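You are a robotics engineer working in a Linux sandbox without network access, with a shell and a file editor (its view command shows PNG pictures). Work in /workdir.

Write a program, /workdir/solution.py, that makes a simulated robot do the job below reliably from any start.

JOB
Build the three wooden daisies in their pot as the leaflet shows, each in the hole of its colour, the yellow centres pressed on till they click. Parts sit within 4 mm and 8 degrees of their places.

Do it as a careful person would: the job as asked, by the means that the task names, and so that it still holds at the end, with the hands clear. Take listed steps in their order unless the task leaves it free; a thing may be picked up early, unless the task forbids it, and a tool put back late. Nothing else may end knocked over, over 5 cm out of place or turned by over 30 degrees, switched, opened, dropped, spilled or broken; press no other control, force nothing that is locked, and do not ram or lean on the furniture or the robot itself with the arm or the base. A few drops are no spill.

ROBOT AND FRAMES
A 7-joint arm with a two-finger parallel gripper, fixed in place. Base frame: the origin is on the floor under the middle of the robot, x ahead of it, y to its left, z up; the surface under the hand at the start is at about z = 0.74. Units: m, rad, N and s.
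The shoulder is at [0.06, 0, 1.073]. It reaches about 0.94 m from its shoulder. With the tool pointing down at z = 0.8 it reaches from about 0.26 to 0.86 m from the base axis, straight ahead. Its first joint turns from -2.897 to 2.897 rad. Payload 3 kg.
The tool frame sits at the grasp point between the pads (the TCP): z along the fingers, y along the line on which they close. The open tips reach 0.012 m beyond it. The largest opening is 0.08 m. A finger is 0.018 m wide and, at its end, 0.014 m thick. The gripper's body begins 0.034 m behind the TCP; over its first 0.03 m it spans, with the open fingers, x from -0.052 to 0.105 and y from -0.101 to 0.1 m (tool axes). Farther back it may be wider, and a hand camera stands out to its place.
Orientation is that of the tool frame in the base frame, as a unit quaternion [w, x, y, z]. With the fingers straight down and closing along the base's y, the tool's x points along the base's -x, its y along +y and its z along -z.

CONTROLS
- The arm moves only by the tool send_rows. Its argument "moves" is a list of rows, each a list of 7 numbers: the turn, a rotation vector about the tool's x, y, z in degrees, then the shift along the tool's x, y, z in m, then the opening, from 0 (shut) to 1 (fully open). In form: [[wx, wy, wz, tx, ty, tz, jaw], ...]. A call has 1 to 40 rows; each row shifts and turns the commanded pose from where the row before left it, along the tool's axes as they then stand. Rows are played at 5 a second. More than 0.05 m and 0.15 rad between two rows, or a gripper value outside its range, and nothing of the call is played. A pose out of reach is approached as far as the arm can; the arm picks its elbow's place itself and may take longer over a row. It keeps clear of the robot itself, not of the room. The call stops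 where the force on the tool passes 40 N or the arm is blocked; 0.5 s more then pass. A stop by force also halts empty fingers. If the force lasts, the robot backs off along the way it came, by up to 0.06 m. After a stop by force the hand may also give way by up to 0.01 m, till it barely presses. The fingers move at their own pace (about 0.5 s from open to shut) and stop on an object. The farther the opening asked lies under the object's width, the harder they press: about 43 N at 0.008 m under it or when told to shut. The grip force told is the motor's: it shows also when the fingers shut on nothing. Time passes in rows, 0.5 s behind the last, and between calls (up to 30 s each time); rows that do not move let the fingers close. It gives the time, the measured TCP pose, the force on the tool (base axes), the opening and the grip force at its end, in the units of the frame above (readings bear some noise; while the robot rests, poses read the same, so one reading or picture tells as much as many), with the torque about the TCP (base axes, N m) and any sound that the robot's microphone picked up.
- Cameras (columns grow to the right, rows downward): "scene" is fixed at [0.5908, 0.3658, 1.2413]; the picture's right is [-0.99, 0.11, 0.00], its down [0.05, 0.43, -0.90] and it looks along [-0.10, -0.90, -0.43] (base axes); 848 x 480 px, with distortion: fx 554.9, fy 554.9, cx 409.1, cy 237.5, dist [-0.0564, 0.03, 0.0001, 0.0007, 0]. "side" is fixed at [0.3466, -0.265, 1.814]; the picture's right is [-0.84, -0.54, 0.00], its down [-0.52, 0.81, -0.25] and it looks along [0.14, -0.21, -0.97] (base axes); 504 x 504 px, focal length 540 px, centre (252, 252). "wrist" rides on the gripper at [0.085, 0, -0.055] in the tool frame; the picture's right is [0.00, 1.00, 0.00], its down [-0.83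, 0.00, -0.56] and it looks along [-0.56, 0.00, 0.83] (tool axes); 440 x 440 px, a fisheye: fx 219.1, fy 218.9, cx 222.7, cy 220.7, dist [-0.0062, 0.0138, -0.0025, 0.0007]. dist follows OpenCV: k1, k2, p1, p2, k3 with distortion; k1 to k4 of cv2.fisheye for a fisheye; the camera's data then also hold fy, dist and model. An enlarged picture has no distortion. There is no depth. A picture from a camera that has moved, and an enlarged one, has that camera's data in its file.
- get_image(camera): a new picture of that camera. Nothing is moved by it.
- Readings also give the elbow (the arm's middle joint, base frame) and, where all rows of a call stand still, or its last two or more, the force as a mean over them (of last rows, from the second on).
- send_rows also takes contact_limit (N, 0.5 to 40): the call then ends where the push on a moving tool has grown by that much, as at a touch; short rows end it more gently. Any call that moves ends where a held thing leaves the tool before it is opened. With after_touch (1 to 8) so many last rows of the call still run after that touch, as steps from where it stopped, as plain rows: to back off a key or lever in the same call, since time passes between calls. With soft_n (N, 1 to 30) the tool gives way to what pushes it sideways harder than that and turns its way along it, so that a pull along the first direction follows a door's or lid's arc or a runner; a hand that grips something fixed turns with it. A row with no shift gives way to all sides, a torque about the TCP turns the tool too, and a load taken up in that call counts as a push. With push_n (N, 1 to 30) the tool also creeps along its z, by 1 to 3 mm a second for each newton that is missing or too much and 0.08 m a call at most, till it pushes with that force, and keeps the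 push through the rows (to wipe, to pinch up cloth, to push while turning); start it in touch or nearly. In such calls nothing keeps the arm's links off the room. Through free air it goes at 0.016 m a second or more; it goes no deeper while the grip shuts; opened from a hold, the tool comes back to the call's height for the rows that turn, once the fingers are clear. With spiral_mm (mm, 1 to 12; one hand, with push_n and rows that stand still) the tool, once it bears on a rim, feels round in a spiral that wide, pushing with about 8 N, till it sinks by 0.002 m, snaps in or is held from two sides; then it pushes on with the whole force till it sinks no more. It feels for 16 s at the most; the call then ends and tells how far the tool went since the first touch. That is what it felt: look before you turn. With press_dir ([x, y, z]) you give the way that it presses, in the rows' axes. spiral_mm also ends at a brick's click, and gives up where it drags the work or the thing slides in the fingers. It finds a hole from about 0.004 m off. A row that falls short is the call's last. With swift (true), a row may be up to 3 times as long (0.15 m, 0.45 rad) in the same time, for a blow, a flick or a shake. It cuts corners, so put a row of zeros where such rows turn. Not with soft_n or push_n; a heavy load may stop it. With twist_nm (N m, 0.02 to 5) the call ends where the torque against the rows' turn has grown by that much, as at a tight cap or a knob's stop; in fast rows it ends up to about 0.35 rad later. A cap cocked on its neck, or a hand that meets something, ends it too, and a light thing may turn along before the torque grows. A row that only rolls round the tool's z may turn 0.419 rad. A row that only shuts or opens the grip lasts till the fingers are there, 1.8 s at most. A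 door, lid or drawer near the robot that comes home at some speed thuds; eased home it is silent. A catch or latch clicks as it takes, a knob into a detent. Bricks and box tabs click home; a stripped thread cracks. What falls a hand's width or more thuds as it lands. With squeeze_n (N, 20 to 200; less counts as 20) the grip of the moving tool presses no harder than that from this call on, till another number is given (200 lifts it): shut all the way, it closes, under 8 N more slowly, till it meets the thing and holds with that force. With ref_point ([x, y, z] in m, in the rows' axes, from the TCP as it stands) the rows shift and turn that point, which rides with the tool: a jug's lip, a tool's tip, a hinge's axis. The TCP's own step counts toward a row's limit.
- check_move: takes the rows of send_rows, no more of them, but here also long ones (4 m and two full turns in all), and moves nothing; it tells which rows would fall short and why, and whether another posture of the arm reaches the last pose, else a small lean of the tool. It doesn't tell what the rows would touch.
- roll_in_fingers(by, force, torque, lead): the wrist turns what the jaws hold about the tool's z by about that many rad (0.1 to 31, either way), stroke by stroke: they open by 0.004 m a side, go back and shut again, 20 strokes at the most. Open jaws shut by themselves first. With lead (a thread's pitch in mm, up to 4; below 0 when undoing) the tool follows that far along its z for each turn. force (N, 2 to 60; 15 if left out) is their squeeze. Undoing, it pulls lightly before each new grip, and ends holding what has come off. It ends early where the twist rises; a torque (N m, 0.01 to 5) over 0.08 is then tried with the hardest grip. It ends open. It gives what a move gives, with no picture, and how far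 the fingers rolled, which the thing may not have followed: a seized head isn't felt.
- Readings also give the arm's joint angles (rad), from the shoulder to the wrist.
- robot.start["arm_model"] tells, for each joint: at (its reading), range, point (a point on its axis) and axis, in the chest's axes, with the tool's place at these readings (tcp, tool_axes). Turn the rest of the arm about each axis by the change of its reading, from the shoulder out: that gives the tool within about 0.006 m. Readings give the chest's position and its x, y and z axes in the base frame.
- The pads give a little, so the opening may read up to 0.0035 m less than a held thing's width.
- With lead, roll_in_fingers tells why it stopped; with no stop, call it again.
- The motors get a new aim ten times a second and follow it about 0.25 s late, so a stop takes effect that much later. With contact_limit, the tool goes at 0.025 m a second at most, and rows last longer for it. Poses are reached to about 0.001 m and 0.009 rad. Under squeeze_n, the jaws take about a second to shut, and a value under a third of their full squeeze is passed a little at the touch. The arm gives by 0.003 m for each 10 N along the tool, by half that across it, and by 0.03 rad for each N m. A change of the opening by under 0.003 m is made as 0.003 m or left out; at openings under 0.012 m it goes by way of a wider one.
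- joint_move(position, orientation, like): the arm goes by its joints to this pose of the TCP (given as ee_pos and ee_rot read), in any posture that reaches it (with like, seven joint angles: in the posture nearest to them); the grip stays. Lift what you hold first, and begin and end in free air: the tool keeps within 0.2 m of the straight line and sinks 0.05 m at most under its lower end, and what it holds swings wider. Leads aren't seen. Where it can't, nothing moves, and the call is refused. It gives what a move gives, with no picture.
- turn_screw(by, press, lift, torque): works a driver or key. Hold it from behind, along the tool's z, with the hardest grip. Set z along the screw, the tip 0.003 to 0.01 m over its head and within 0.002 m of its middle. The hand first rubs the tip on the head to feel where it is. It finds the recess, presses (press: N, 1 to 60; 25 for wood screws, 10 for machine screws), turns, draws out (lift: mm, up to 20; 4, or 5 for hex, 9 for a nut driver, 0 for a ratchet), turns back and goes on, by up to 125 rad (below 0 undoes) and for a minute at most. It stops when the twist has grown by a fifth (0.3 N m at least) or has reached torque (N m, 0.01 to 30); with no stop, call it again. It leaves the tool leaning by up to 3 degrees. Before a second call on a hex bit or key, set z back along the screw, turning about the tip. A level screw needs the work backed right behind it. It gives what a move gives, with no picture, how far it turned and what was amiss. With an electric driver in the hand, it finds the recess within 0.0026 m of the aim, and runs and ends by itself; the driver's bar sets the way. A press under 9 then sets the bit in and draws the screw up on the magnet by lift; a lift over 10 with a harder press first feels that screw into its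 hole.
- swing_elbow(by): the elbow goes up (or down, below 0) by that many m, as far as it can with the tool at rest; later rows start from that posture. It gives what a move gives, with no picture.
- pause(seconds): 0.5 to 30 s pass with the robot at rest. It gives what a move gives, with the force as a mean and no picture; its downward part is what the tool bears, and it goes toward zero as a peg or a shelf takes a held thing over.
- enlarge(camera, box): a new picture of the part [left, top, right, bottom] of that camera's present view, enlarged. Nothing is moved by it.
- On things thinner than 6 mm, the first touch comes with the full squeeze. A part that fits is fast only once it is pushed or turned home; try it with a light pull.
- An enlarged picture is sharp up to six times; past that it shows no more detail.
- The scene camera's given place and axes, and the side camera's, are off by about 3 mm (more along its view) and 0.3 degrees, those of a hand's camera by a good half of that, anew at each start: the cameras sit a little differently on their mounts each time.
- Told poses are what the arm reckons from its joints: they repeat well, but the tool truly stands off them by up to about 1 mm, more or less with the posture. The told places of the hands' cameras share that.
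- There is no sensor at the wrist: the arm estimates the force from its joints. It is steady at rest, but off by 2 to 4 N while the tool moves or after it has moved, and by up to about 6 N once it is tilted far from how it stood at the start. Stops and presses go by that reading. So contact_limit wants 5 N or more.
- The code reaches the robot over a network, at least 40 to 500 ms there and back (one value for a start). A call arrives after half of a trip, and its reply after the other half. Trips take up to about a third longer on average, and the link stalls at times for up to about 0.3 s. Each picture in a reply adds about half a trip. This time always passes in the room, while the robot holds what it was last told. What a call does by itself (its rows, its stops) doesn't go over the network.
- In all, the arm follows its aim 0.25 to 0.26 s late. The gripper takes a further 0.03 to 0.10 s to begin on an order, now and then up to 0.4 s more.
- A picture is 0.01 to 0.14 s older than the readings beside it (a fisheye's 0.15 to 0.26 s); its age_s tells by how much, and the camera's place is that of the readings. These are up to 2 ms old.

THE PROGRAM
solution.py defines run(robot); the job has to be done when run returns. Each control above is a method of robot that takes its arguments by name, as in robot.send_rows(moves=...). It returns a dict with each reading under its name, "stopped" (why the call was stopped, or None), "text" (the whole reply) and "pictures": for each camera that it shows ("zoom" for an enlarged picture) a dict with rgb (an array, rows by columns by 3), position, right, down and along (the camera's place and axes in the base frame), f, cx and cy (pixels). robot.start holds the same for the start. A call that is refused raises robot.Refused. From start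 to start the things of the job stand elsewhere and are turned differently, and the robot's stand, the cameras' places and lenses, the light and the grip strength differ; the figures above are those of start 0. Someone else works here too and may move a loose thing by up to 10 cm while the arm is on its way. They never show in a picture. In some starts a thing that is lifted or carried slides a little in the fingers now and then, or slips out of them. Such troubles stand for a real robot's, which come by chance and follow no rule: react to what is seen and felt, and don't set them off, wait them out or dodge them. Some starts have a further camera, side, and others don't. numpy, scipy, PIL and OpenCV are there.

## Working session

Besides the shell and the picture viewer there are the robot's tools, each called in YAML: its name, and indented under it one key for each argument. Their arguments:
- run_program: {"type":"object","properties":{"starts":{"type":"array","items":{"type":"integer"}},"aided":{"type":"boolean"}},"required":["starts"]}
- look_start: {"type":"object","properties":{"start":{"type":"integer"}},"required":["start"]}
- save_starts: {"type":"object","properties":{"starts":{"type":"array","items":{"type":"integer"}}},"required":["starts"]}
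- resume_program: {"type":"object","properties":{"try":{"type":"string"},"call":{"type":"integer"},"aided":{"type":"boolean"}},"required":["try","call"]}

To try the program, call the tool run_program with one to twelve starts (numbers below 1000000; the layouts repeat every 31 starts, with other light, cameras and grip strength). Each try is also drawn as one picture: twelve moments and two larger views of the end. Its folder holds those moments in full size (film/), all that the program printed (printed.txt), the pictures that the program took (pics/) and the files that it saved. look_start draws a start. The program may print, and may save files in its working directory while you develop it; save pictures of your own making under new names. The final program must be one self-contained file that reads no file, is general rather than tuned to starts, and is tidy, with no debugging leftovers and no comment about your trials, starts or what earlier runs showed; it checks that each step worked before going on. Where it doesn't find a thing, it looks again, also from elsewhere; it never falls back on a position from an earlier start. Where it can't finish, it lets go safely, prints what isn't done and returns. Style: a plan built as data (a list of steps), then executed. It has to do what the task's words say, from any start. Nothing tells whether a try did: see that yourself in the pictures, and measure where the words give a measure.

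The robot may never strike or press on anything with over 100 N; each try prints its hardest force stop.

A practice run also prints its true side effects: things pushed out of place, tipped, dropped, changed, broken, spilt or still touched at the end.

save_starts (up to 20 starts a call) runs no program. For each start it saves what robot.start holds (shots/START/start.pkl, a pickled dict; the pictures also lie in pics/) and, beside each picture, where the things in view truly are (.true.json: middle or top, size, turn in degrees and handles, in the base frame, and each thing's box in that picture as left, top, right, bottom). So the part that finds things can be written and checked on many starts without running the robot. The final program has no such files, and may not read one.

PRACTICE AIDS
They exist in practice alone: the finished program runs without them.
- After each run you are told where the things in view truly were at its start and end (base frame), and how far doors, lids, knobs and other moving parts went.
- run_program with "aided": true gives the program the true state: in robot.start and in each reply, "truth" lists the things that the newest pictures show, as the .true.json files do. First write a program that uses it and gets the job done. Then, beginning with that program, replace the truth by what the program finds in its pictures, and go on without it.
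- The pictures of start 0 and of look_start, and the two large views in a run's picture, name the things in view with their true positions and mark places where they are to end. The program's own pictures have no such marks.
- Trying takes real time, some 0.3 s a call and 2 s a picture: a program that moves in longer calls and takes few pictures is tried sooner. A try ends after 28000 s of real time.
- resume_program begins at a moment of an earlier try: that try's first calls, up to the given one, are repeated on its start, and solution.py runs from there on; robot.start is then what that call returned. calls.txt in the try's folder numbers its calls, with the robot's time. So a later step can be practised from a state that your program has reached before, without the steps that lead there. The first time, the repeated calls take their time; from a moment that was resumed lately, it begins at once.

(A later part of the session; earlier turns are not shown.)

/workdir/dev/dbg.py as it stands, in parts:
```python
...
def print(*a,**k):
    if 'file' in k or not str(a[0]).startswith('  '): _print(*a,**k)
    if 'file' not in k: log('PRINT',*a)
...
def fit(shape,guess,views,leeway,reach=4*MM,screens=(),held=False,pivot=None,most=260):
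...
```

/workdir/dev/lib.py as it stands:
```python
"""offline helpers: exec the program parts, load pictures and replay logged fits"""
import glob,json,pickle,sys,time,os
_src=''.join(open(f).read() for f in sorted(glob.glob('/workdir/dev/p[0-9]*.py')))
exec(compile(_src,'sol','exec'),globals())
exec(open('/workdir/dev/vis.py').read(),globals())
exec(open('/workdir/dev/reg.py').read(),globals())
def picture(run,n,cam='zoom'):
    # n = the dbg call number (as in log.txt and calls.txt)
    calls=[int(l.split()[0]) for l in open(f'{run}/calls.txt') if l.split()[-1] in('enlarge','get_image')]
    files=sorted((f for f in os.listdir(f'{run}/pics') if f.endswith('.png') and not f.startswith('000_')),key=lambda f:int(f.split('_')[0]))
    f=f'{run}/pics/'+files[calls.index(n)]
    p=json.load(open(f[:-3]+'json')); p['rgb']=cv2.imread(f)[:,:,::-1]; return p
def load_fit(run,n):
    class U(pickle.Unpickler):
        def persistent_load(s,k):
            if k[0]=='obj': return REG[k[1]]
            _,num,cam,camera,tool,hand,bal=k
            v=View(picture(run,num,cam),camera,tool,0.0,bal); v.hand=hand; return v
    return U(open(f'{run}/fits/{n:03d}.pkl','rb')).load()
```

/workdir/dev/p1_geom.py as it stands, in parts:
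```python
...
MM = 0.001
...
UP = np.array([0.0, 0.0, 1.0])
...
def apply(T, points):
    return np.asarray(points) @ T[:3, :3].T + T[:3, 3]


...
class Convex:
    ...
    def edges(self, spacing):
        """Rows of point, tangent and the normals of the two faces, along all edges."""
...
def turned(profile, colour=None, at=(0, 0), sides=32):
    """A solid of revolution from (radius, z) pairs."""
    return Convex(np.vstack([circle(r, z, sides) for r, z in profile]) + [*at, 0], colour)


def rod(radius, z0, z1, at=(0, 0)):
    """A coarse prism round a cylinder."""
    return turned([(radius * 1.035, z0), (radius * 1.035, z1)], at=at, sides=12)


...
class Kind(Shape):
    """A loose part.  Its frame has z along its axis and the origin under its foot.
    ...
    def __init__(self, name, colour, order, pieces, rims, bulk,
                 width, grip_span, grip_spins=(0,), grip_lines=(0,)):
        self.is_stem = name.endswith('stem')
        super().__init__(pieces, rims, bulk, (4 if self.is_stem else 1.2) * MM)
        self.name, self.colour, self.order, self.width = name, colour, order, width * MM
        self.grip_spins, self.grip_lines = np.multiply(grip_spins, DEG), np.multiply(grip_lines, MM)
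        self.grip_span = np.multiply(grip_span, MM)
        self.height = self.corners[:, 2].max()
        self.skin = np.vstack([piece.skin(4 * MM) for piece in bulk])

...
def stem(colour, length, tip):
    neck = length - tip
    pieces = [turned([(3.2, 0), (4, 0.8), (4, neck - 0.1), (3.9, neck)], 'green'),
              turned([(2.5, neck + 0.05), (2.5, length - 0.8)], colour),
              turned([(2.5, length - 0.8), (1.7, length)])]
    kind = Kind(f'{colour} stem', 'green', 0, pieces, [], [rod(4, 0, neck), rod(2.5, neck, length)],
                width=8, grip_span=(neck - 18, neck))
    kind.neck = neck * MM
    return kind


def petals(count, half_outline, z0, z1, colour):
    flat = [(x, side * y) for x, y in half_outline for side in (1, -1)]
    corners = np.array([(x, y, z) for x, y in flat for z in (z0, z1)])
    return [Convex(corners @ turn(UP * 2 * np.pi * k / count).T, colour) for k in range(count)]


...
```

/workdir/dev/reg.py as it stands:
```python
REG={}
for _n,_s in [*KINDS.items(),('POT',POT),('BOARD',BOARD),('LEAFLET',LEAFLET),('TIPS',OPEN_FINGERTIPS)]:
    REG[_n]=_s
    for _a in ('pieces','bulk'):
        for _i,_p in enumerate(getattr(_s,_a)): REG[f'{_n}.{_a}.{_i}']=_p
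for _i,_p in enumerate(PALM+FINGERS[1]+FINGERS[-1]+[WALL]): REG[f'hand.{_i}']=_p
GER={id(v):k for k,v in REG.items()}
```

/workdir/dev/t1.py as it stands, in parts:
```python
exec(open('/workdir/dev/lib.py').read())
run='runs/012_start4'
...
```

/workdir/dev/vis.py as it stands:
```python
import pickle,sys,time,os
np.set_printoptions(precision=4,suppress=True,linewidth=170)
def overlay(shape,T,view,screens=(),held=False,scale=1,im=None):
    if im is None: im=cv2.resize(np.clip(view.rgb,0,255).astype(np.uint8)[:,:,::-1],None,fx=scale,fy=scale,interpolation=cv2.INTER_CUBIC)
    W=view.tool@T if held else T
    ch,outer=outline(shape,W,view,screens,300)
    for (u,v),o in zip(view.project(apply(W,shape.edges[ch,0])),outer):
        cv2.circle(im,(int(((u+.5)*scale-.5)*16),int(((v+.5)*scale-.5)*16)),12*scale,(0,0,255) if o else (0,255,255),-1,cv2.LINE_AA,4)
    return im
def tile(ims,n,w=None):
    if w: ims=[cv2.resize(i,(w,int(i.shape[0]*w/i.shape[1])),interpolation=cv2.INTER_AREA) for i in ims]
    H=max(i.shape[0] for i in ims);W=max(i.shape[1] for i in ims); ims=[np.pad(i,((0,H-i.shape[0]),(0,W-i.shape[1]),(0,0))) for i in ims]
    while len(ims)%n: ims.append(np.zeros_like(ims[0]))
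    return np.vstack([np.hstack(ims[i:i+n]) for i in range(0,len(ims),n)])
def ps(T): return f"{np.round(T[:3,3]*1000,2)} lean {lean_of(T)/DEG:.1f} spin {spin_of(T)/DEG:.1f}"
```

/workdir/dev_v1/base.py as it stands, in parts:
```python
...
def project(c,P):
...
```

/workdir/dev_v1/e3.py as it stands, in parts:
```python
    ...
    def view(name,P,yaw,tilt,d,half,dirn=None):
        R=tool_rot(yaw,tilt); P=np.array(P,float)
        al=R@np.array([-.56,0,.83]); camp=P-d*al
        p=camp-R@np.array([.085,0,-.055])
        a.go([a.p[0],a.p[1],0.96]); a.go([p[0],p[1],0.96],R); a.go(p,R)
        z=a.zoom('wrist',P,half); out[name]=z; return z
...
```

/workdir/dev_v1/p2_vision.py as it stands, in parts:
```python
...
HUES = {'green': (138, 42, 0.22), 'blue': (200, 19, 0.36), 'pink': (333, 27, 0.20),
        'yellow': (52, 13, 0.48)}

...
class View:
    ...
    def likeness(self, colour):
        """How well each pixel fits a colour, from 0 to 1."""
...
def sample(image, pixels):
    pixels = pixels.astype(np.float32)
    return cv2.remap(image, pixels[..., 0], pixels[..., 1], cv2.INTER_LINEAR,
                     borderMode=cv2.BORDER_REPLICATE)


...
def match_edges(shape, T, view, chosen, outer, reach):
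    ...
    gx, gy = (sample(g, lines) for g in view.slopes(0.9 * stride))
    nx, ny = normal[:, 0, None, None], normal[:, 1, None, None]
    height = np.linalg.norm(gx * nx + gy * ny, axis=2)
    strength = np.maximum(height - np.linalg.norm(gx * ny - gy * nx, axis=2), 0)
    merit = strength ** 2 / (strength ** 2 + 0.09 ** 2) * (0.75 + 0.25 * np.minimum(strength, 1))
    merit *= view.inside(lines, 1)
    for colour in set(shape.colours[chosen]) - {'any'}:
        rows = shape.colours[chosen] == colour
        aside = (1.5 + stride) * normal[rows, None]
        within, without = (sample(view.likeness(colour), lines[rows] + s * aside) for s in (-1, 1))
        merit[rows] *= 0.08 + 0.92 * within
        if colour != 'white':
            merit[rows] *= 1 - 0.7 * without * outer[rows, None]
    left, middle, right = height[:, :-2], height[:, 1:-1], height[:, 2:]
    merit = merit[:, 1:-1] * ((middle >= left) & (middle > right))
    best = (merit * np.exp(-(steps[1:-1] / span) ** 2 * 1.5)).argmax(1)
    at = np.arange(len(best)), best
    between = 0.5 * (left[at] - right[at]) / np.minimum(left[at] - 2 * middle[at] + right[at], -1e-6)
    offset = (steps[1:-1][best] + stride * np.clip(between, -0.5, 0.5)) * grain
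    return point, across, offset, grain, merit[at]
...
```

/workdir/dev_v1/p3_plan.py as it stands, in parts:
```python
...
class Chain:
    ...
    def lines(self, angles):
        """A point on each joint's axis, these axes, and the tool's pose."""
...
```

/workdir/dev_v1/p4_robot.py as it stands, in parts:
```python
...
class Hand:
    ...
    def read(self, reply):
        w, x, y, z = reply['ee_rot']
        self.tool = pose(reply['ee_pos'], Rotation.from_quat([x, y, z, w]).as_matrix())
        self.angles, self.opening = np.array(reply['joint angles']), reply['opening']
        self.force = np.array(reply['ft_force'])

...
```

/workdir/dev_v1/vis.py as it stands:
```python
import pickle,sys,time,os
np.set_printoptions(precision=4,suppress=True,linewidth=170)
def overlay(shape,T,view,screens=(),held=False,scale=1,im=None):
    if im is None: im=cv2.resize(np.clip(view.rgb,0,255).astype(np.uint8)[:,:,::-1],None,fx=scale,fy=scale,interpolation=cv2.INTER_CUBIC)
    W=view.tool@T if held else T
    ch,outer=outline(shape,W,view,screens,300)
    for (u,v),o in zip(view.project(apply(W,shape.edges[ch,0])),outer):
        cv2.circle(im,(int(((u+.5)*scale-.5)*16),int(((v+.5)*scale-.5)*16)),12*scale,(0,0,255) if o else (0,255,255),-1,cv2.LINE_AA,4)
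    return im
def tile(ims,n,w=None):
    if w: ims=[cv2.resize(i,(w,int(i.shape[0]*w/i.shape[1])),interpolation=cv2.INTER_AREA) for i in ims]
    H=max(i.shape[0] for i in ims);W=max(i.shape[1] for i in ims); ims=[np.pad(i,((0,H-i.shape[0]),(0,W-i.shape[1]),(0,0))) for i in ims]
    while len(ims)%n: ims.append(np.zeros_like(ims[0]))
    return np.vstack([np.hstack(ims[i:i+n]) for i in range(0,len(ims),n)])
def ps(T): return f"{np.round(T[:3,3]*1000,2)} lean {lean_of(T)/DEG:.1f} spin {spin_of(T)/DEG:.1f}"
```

View /workdir/pics/a.png

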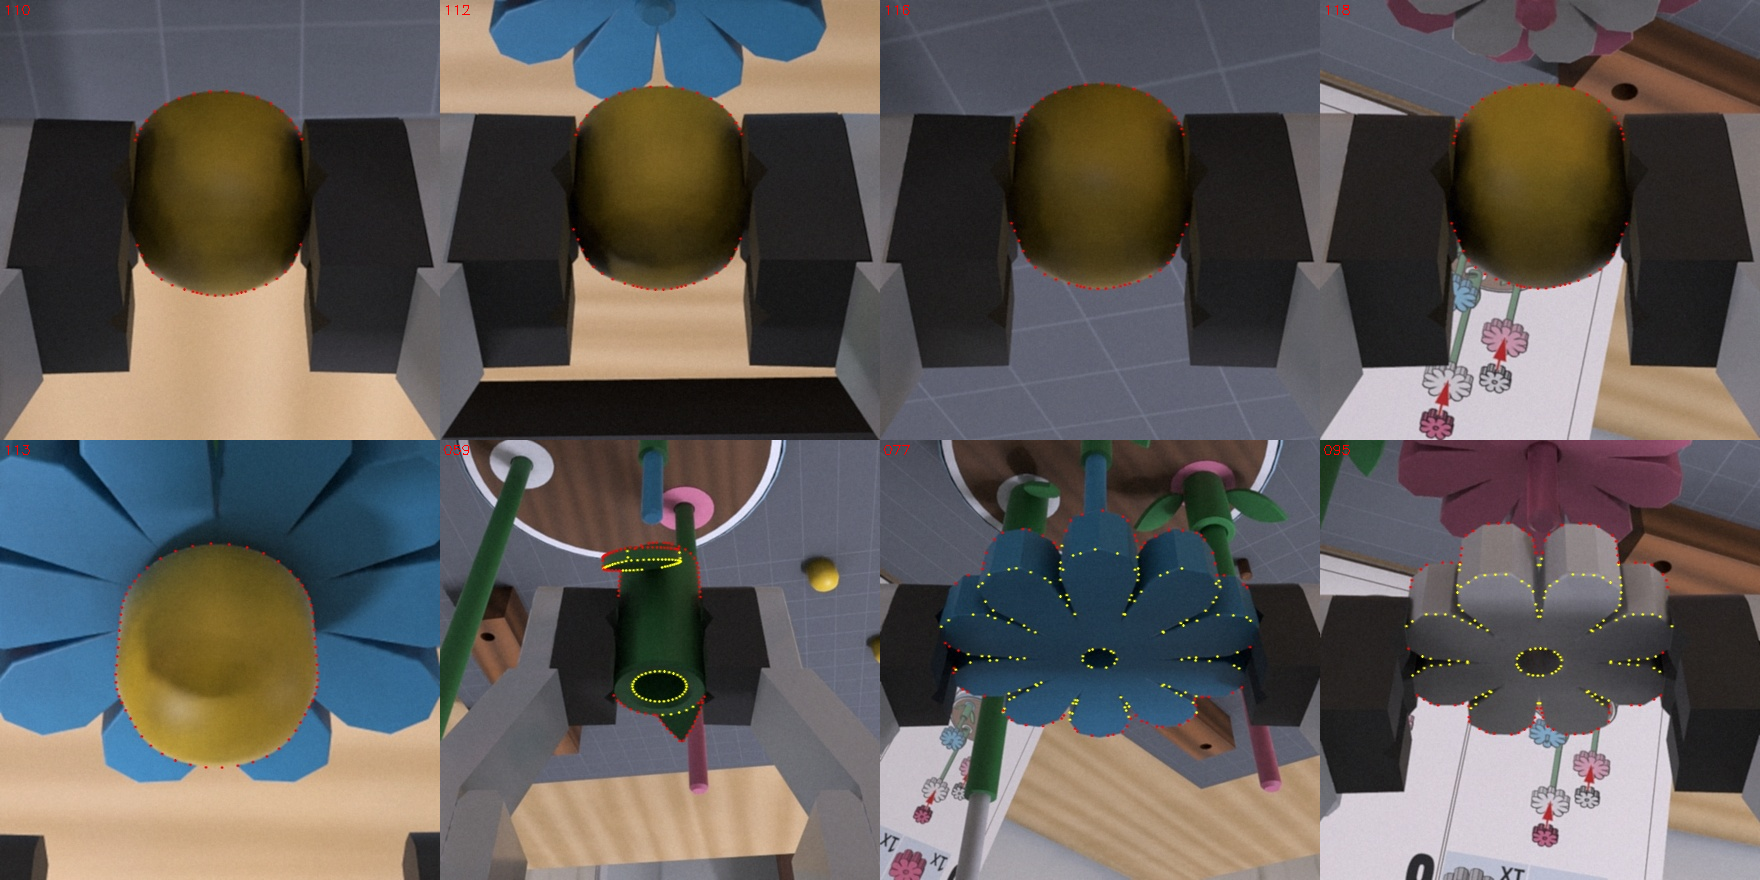

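View /workdir/pics/b.png

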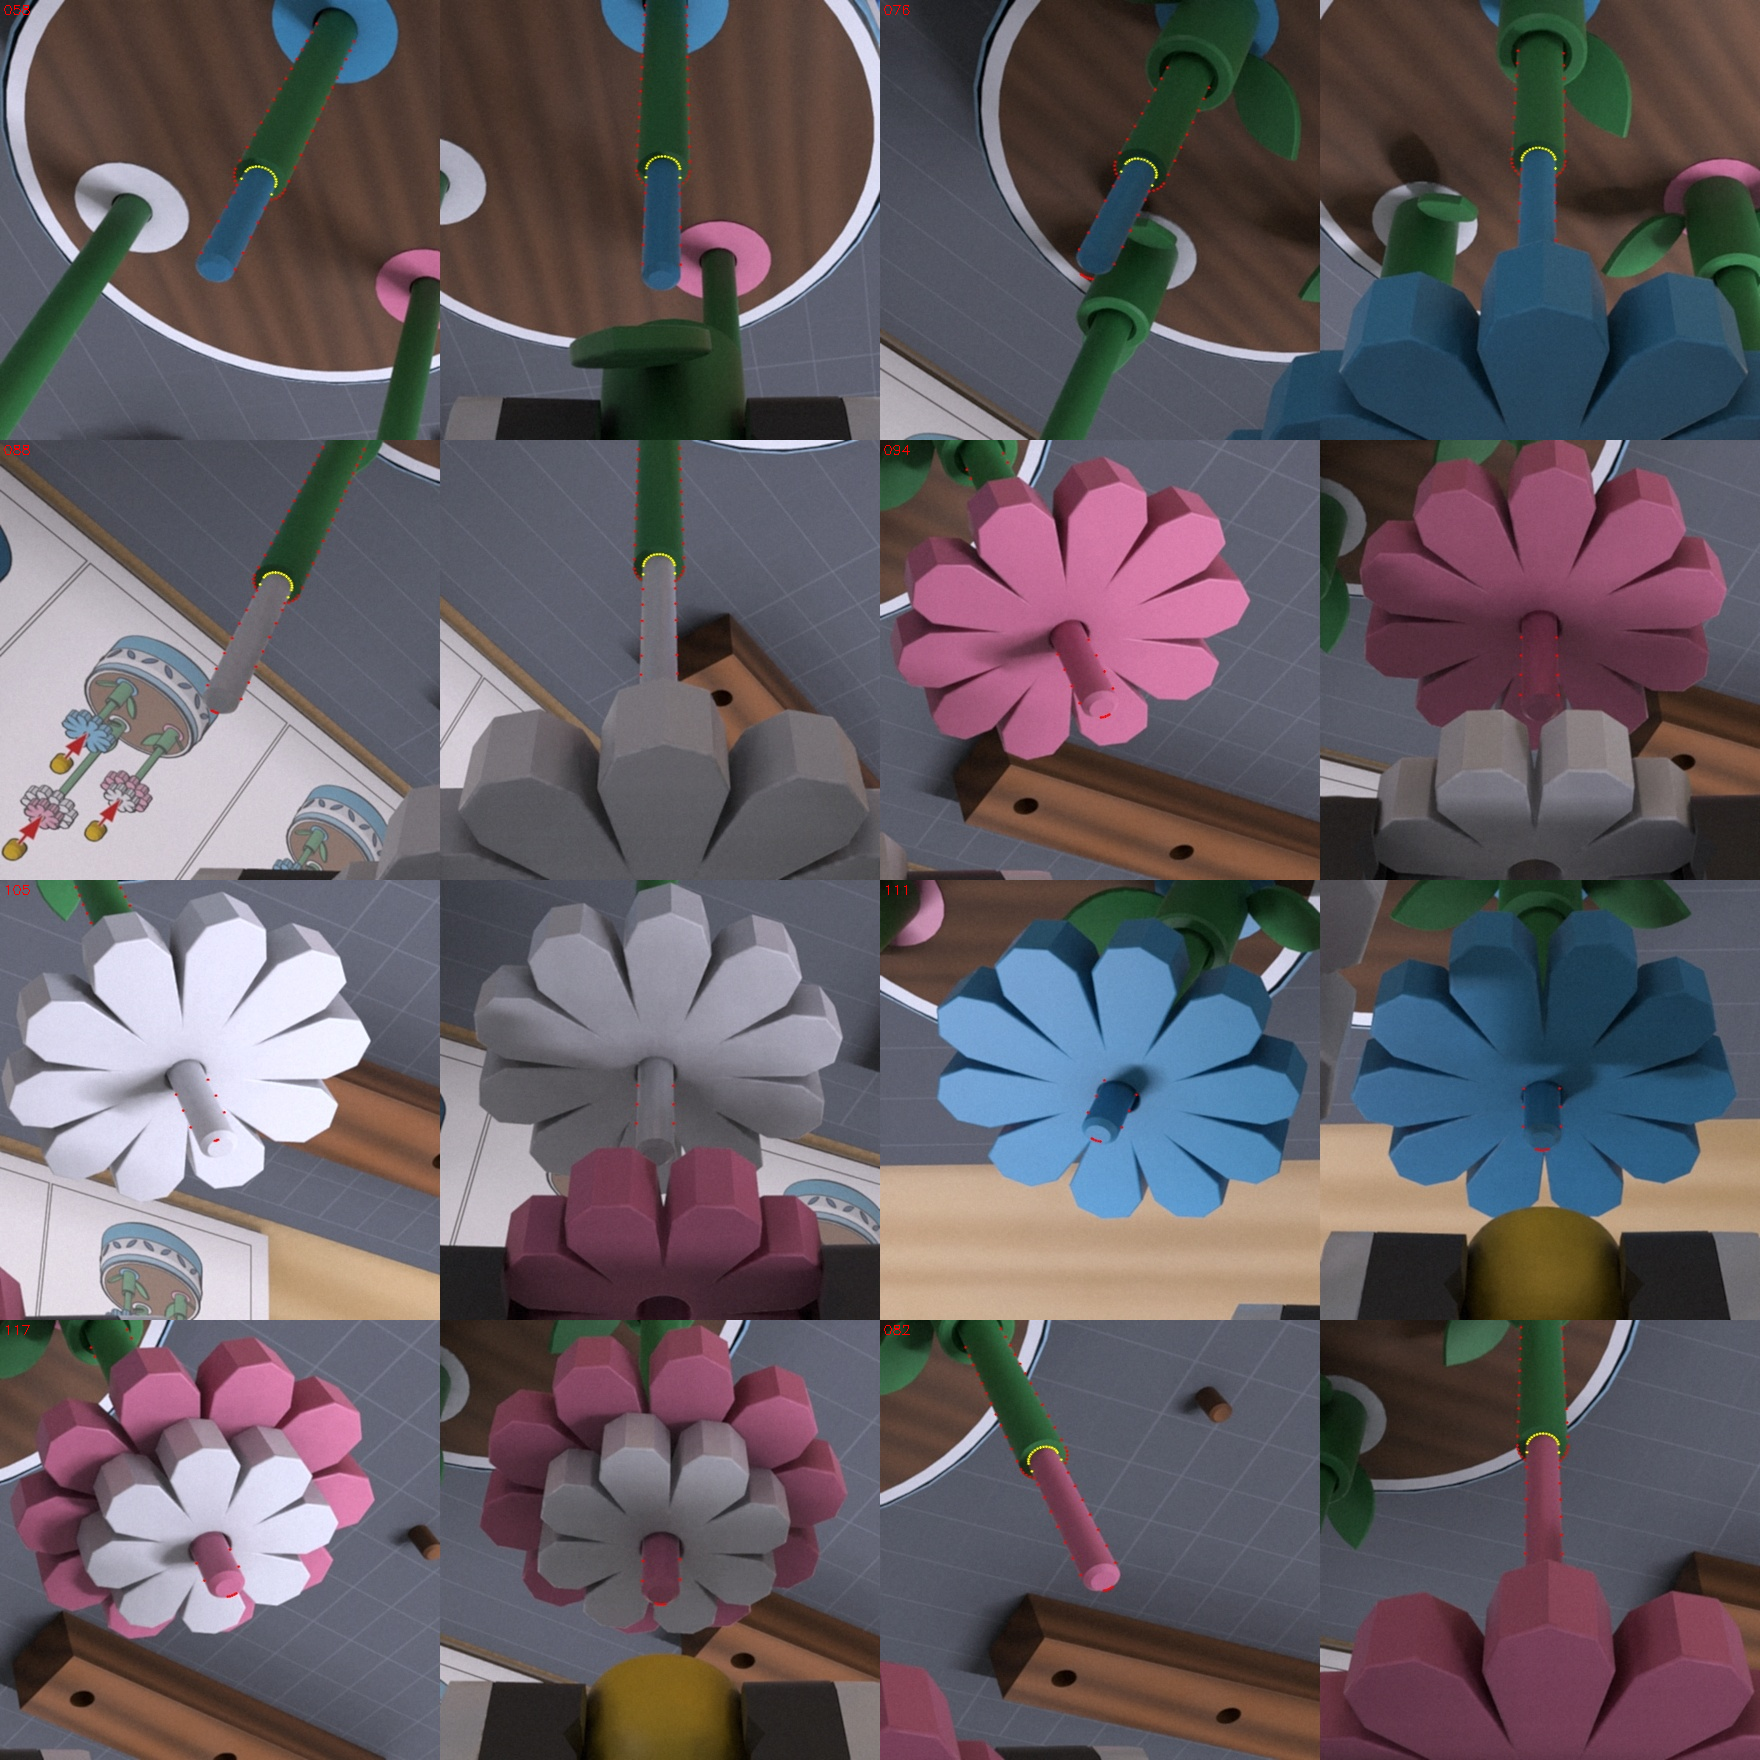

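```bash
cd /workdir && python3 - <<'EOF'
s=open('dev/p1_geom.py').read()
old=s[s.index("    pieces = [turned([(3.2, 0)"):s.index("def petals")]
s=s.replace(old,"""    pieces = [turned([(3.2, 0), (4, 0.8), (4, neck - 0.1), (3.9, neck)], 'green'),
              turned([(2.5, neck + 0.05), (2.5, length - 0.8), (1.7, length)], colour)]
    kind = Kind(f'{colour} stem', 'green', 0, pieces, [], [rod(4, 0, neck), rod(2.5, neck, length)],
                width=8, grip_span=(neck - 18, neck))
    kind.neck = neck * MM
    kind.colours[kind.edges[:, 0, 2] > (length - 0.5) * MM] = 'any'
    return kind


""")
s=s.replace("(4 if self.is_stem else 1.2)","(2.5 if self.is_stem else 1.2)")
open('dev/p1_geom.py','w').write(s)
s=open('dev/lib.py').read()
s=s.replace("if k[0]=='obj': return REG[k[1]]","if k[0]=='obj': return REG[k[1]]")
open('dev/lib.py','w').write(s)
EOF
cat > dev/t2.py <<'EOF'
exec(open('/workdir/dev/lib.py').read())
run='runs/013_start4'
ims=[]
for n in (110,112,116,118,113,114):
    d=load_fit(run,n); v=d['views'][0]
    hsv=cv2.cvtColor(cv2.GaussianBlur(v.rgb,(0,0),.8)/255,cv2.COLOR_RGB2HSV)
    ims+=[cv2.cvtColor((v.likeness('yellow')*255).astype(np.uint8),cv2.COLOR_GRAY2BGR)]
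    c=v.project(apply((v.tool if d['held'] else np.eye(4))@d['result'],d['shape'].middle)).astype(int)
    print(n,v._bal if hasattr(v,'_bal') else '',[tuple(np.round(hsv[c[1]+k,c[0]],2).tolist()) for k in (-110,-100,-95,-90,-80,0,80,90,95,100,110)])
cv2.imwrite('pics/a.png',tile(ims,3,400))
for n in (58,64,70,76,82,88,94,105,111,117):
    d=load_fit(run,n); k=d['shape']; G=d['guess'].copy(); G[2,3]=.7808
    out=[]
    for vs in ([d['views'][0]],[d['views'][1]],d['views']):
        T,s=fit(k,G,vs,(1.5,1.5,.01,.4,.4,0),3*MM,d['screens'],pivot=k.height*UP); out.append(f'{apply(T,k.height*UP)*1000} {s:.2f}')
    print(n,k.name,*out)
EOF
python3 dev/t2.py
```

```text
110  [(43.130001068115234, 0.8199999928474426, 0.3400000035762787), (43.63999938964844, 0.8100000023841858, 0.36000001430511475), (45.36000061035156, 0.7900000214576721, 0.3700000047683716), (43.720001220703125, 0.7900000214576721, 0.3700000047683716), (43.34000015258789, 0.7900000214576721, 0.38999998569488525), (43.0, 0.6800000071525574, 0.3700000047683716), (42.349998474121094, 0.550000011920929, 0.44999998807907104), (31.59000015258789, 0.3400000035762787, 0.800000011920929), (30.809999465942383, 0.3400000035762787, 0.8199999928474426), (29.8799991607666, 0.3499999940395355, 0.8199999928474426), (30.049999237060547, 0.3400000035762787, 0.8199999928474426)]
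112  [(45.33000183105469, 0.75, 0.4300000071525574), (44.369998931884766, 0.7400000095367432, 0.44999998807907104), (44.189998626708984, 0.75, 0.44999998807907104), (44.33000183105469, 0.75, 0.4399999976158142), (43.869998931884766, 0.7400000095367432, 0.4399999976158142), (43.439998626708984, 0.75, 0.3700000047683716), (42.040000915527344, 0.550000011920929, 0.3700000047683716), (32.099998474121094, 0.36000001430511475, 0.7300000190734863), (30.450000762939453, 0.3700000047683716, 0.7300000190734863), (30.739999771118164, 0.3499999940395355, 0.7599999904632568), (29.93000030517578, 0.30000001192092896, 0.800000011920929)]
116  [(42.70000076293945, 0.8399999737739563, 0.3199999928474426), (43.4900016784668, 0.8299999833106995, 0.3400000035762787), (42.88999938964844, 0.8100000023841858, 0.3499999940395355), (41.529998779296875, 0.8199999928474426, 0.36000001430511475), (42.75, 0.8100000023841858, 0.36000001430511475), (44.060001373291016, 0.6800000071525574, 0.33000001311302185), (41.29999923706055, 0.5400000214576721, 0.38999998569488525), (23.559999465942383, 0.10000000149011612, 0.41999998688697815), (228.10000610351562, 0.15000000596046448, 0.4399999976158142), (229.24000549316406, 0.1599999964237213, 0.4399999976158142), (231.5, 0.1599999964237213, 0.4399999976158142)]
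118  [(40.869998931884766, 0.7699999809265137, 0.49000000953674316), (42.06999969482422, 0.7900000214576721, 0.46000000834465027), (41.52000045776367, 0.7799999713897705, 0.46000000834465027), (42.040000915527344, 0.7799999713897705, 0.4699999988079071), (41.86000061035156, 0.7799999713897705, 0.4699999988079071), (43.290000915527344, 0.7400000095367432, 0.36000001430511475), (38.939998626708984, 0.4300000071525574, 0.3100000023841858), (318.3399963378906, 0.03999999910593033, 0.7200000286102295), (286.6300048828125, 0.03999999910593033, 0.8299999833106995), (294.1000061035156, 0.03999999910593033, 0.8299999833106995), (297.9800109863281, 0.029999999329447746, 0.8199999928474426)]
113  [(48.0099983215332, 0.6700000166893005, 0.3700000047683716), (47.380001068115234, 0.7099999785423279, 0.4000000059604645), (46.869998931884766, 0.699999988079071, 0.4099999964237213), (45.72999954223633, 0.6899999976158142, 0.4300000071525574), (44.91999816894531, 0.7099999785423279, 0.4300000071525574), (44.54999923706055, 0.7799999713897705, 0.46000000834465027), (44.4900016784668, 0.6899999976158142, 0.6299999952316284), (44.18000030517578, 0.6200000047683716, 0.6600000262260437), (39.689998626708984, 0.44999998807907104, 0.7799999713897705), (29.760000228881836, 0.3400000035762787, 0.8199999928474426), (29.1299991607666, 0.33000001311302185, 0.8299999833106995)]
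114  [(46.15999984741211, 0.8600000143051147, 0.20999999344348907), (44.5, 0.8700000047683716, 0.23000000417232513), (45.349998474121094, 0.8100000023841858, 0.25), (44.560001373291016, 0.8100000023841858, 0.27000001072883606), (45.34000015258789, 0.8299999833106995, 0.27000001072883606), (43.7599983215332, 0.7400000095367432, 0.3499999940395355), (46.130001068115234, 0.699999988079071, 0.6100000143051147), (45.0099983215332, 0.6600000262260437, 0.6200000047683716), (44.099998474121094, 0.550000011920929, 0.6399999856948853), (242.0500030517578, 0.05999999865889549, 0.3199999928474426), (230.44000244140625, 0.14000000059604645, 0.33000001311302185)]
58 blue stem [608.9464  35.2322 882.7977] 0.67 [609.4076  35.657  882.7975] 0.59 [609.3199  35.609  882.797 ] 0.56
64 pink stem [610.7012 105.4285 910.7998] 0.54 [610.2527 105.3632 910.7998] 0.39 [610.5732 105.3987 910.799 ] 0.45
70 white stem [669.0951  69.9275 940.7988] 0.63 [669.0814  70.1186 940.7988] 0.65 [669.1215  70.0298 940.7982] 0.62
76 blue stem [608.7823  34.9993 882.7988] 0.61 [609.3226  35.5684 882.799 ] 0.59 [608.8081  35.0043 882.7998] 0.53
82 pink stem [609.3694 105.2195 910.7992] 0.65 [609.5129 105.4473 910.7994] 0.66 [609.3622 105.2891 910.7978] 0.65
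88 white stem [668.4269  70.292  940.7994] 0.58 [669.4758  69.9221 940.7996] 0.72 [670.3232  71.1449 940.7995] 0.45
94 pink stem [609.4313 104.8122 910.7986] 0.13 [609.5481 105.3665 910.7987] 0.09 [610.0063 105.5179 910.7987] 0.10
105 white stem [673.1996  74.6446 940.7965] 0.49 [669.2568  69.9889 940.7962] 0.55 [669.5524  70.0537 940.7959] 0.38
111 blue stem [612.4453  33.4738 882.7995] 0.20 [610.0217  34.8929 882.7996] 0.19 [609.9738  34.9283 882.7996] 0.17
117 pink stem [609.3391 105.1587 910.7985] 0.57 [609.0128 105.1246 910.7984] 0.57 [609.2736 105.1313 910.7967] 0.52
```

View /workdir/pics/a.png

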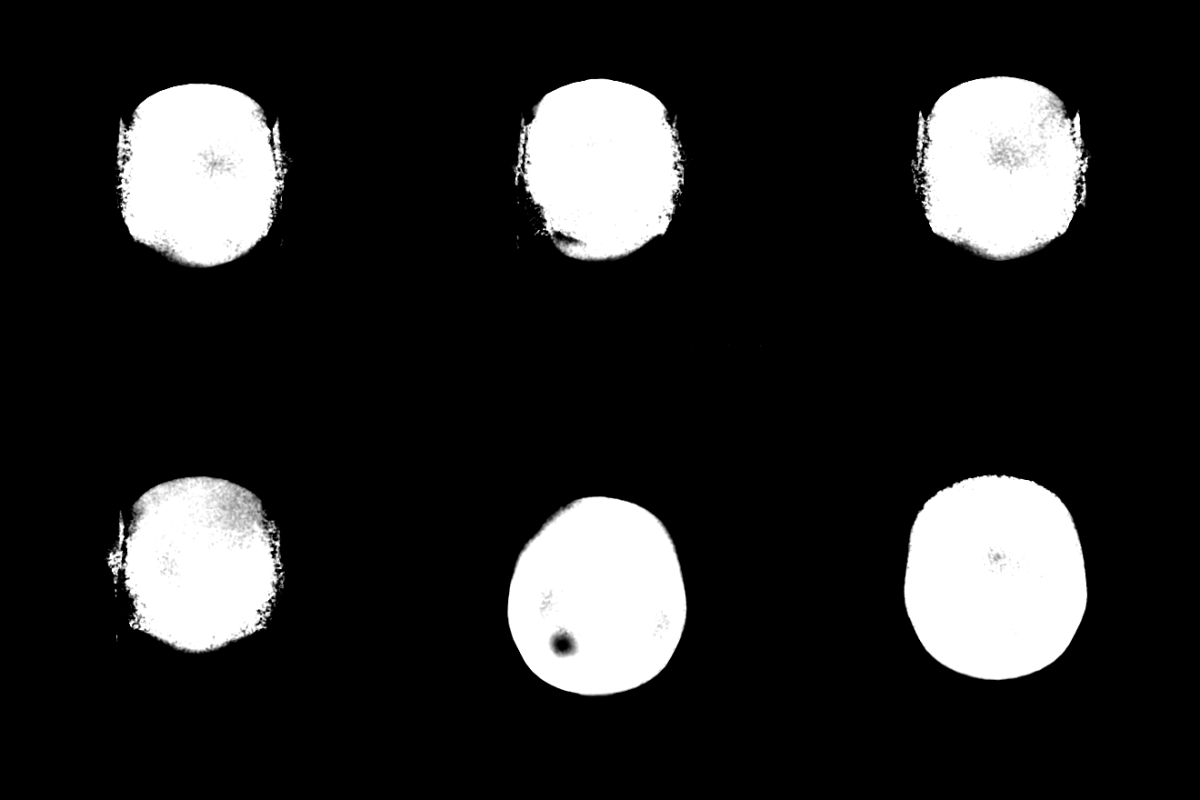

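```bash
cd /workdir && python3 - <<'EOF'
s=open('dev/p2_vision.py').read()
s=s.replace("""        aside = (1.5 + stride) * normal[rows, None]
        within, without = (sample(view.likeness(colour), lines[rows] + s * aside) for s in (-1, 1))
        merit[rows] *= 0.08 + 0.92 * within
""","""        near = 1.5 + stride
        within, deeper, without = (
            sample(view.likeness(colour), lines[rows] + aside * normal[rows, None])
            for aside in (-near, -max(near, 1.2 * MM / np.median(grain)), near))
        merit[rows] *= 0.08 + 0.92 * np.maximum(within, 0.9 * deeper)
""")
s=s.replace("'yellow': (52, 13, 0.48)","'yellow': (50, 13, 0.48)")
open('dev/p2_vision.py','w').write(s)
EOF
cat > dev/t3.py <<'EOF'
exec(open('/workdir/dev/lib.py').read())
run=sys.argv[1]
for f in sorted(glob.glob(run+'/fits/*.pkl')):
    n=int(f[-7:-4]); d=load_fit(run,n)
    if d['who'] not in sys.argv[2:]: continue
    T,s=fit(d['shape'],d['guess'],d['views'],d['leeway'],d['reach'],d['screens'],d['held'],d['pivot'])
    print(n,d['who'],getattr(d['shape'],'name',''),f"{d['score']:.2f} -> {s:.2f}",(T[:3,3]-d['result'][:3,3])*1000)
EOF
python3 dev/t3.py runs/013_start4 measure_hold confirm
```

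```text
37 measure_hold large blue bloom 0.68 -> 0.69 [ 0.0104  0.0034 -0.0088]
41 measure_hold blue stem 0.64 -> 0.65 [-0.0879 -0.0083  0.027 ]
43 measure_hold blue stem 0.70 -> 0.71 [-0.0274 -0.0109  0.0225]
44 confirm blue stem 0.65 -> 0.64 [ 0.015   0.0561 -0.1367]
46 measure_hold pink stem 0.63 -> 0.64 [-0.048  -0.0326 -0.0079]
48 measure_hold pink stem 0.63 -> 0.66 [-0.1638 -0.0011  0.0101]
49 confirm pink stem 0.57 -> 0.59 [-0.0147  0.0414  0.0006]
51 measure_hold white stem 0.55 -> 0.58 [-0.2997  0.0077  0.1287]
53 measure_hold white stem 0.55 -> 0.59 [-0.2504  0.0252  0.0941]
54 confirm white stem 0.61 -> 0.59 [-0.0013  0.0517 -0.1068]
57 measure_hold leaf sleeve 0.59 -> 0.59 [-0.0084 -0.0005  0.0046]
59 measure_hold leaf sleeve 0.57 -> 0.59 [-0.0069 -0.0133  0.0031]
60 confirm leaf sleeve 0.58 -> 0.58 [ 0.0013 -0.006   0.006 ]
63 measure_hold leaf sleeve 0.68 -> 0.68 [ 0.0108 -0.0085 -0.0043]
65 measure_hold leaf sleeve 0.71 -> 0.74 [-0.0035 -0.0042  0.0011]
66 confirm leaf sleeve 0.48 -> 0.52 [-0.0546  0.0363 -0.1333]
69 measure_hold leaf sleeve 0.62 -> 0.62 [0.0004 0.003  0.0006]
71 measure_hold leaf sleeve 0.68 -> 0.69 [-0.0129  0.0301  0.0032]
72 confirm leaf sleeve 0.54 -> 0.58 [ 0.0126 -0.0014 -0.0289]
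75 measure_hold large blue bloom 0.60 -> 0.60 [ 0.0006 -0.0007 -0.0006]
77 measure_hold large blue bloom 0.61 -> 0.61 [-0.0038 -0.0284  0.0137]
78 confirm large blue bloom 0.63 -> 0.64 [-0.0072 -0.0106  0.0116]
81 measure_hold large pink bloom 0.60 -> 0.61 [-0.0057  0.0025  0.0027]
83 measure_hold large pink bloom 0.62 -> 0.63 [-0.0005  0.0017  0.0002]
84 confirm large pink bloom 0.65 -> 0.65 [-0.0013 -0.0035  0.0006]
87 measure_hold large white bloom 0.56 -> 0.60 [-0.0091 -0.0006 -0.0064]
89 measure_hold large white bloom 0.53 -> 0.56 [ 0.0085  0.0181 -0.0149]
90 confirm large white bloom 0.55 -> 0.56 [-0.0002  0.0011  0.0015]
93 measure_hold small white bloom 0.59 -> 0.62 [-0.0384 -0.0009  0.0345]
95 measure_hold small white bloom 0.54 -> 0.57 [-0.0748 -0.0022  0.0575]
96 confirm small white bloom 0.67 -> 0.68 [ 0.0044  0.0024 -0.0046]
99 measure_hold small pink bloom 0.63 -> 0.63 [ 0.0006 -0.0002 -0.0004]
104 measure_hold small pink bloom 0.65 -> 0.65 [ 0.0004 -0.001   0.0008]
106 measure_hold small pink bloom 0.70 -> 0.70 [-0.0004  0.0001  0.0003]
107 confirm small pink bloom 0.61 -> 0.61 [-0.0038 -0.0011  0.0036]
110 measure_hold yellow centre 0.44 -> 0.74 [-0.0402  0.0155  0.0436]
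112 measure_hold yellow centre 0.39 -> 0.70 [ 0.0097 -0.018   0.0082]
113 confirm yellow centre 0.26 -> 0.65 [ 0.0486 -0.0056  0.0111]
116 measure_hold yellow centre 0.36 -> 0.64 [-0.0739  0.009   0.1025]
118 measure_hold yellow centre 0.16 -> 0.49 [ 0.0637  0.0739 -0.025 ]
120 measure_hold yellow centre 0.20 -> 0.50 [ 0.0663  0.0259 -0.0177]
122 measure_hold yellow centre 0.15 -> 0.52 [ 0.1711 -0.7741 -0.2856]
124 measure_hold yellow centre 0.13 -> 0.51 [ 0.0693 -0.8053 -0.6184]
126 measure_hold yellow centre 0.19 -> 0.50 [ 0.2073 -0.7538 -1.3844]
128 measure_hold yellow centre 0.14 -> 0.51 [ 0.1267 -0.6828 -0.2623]
```

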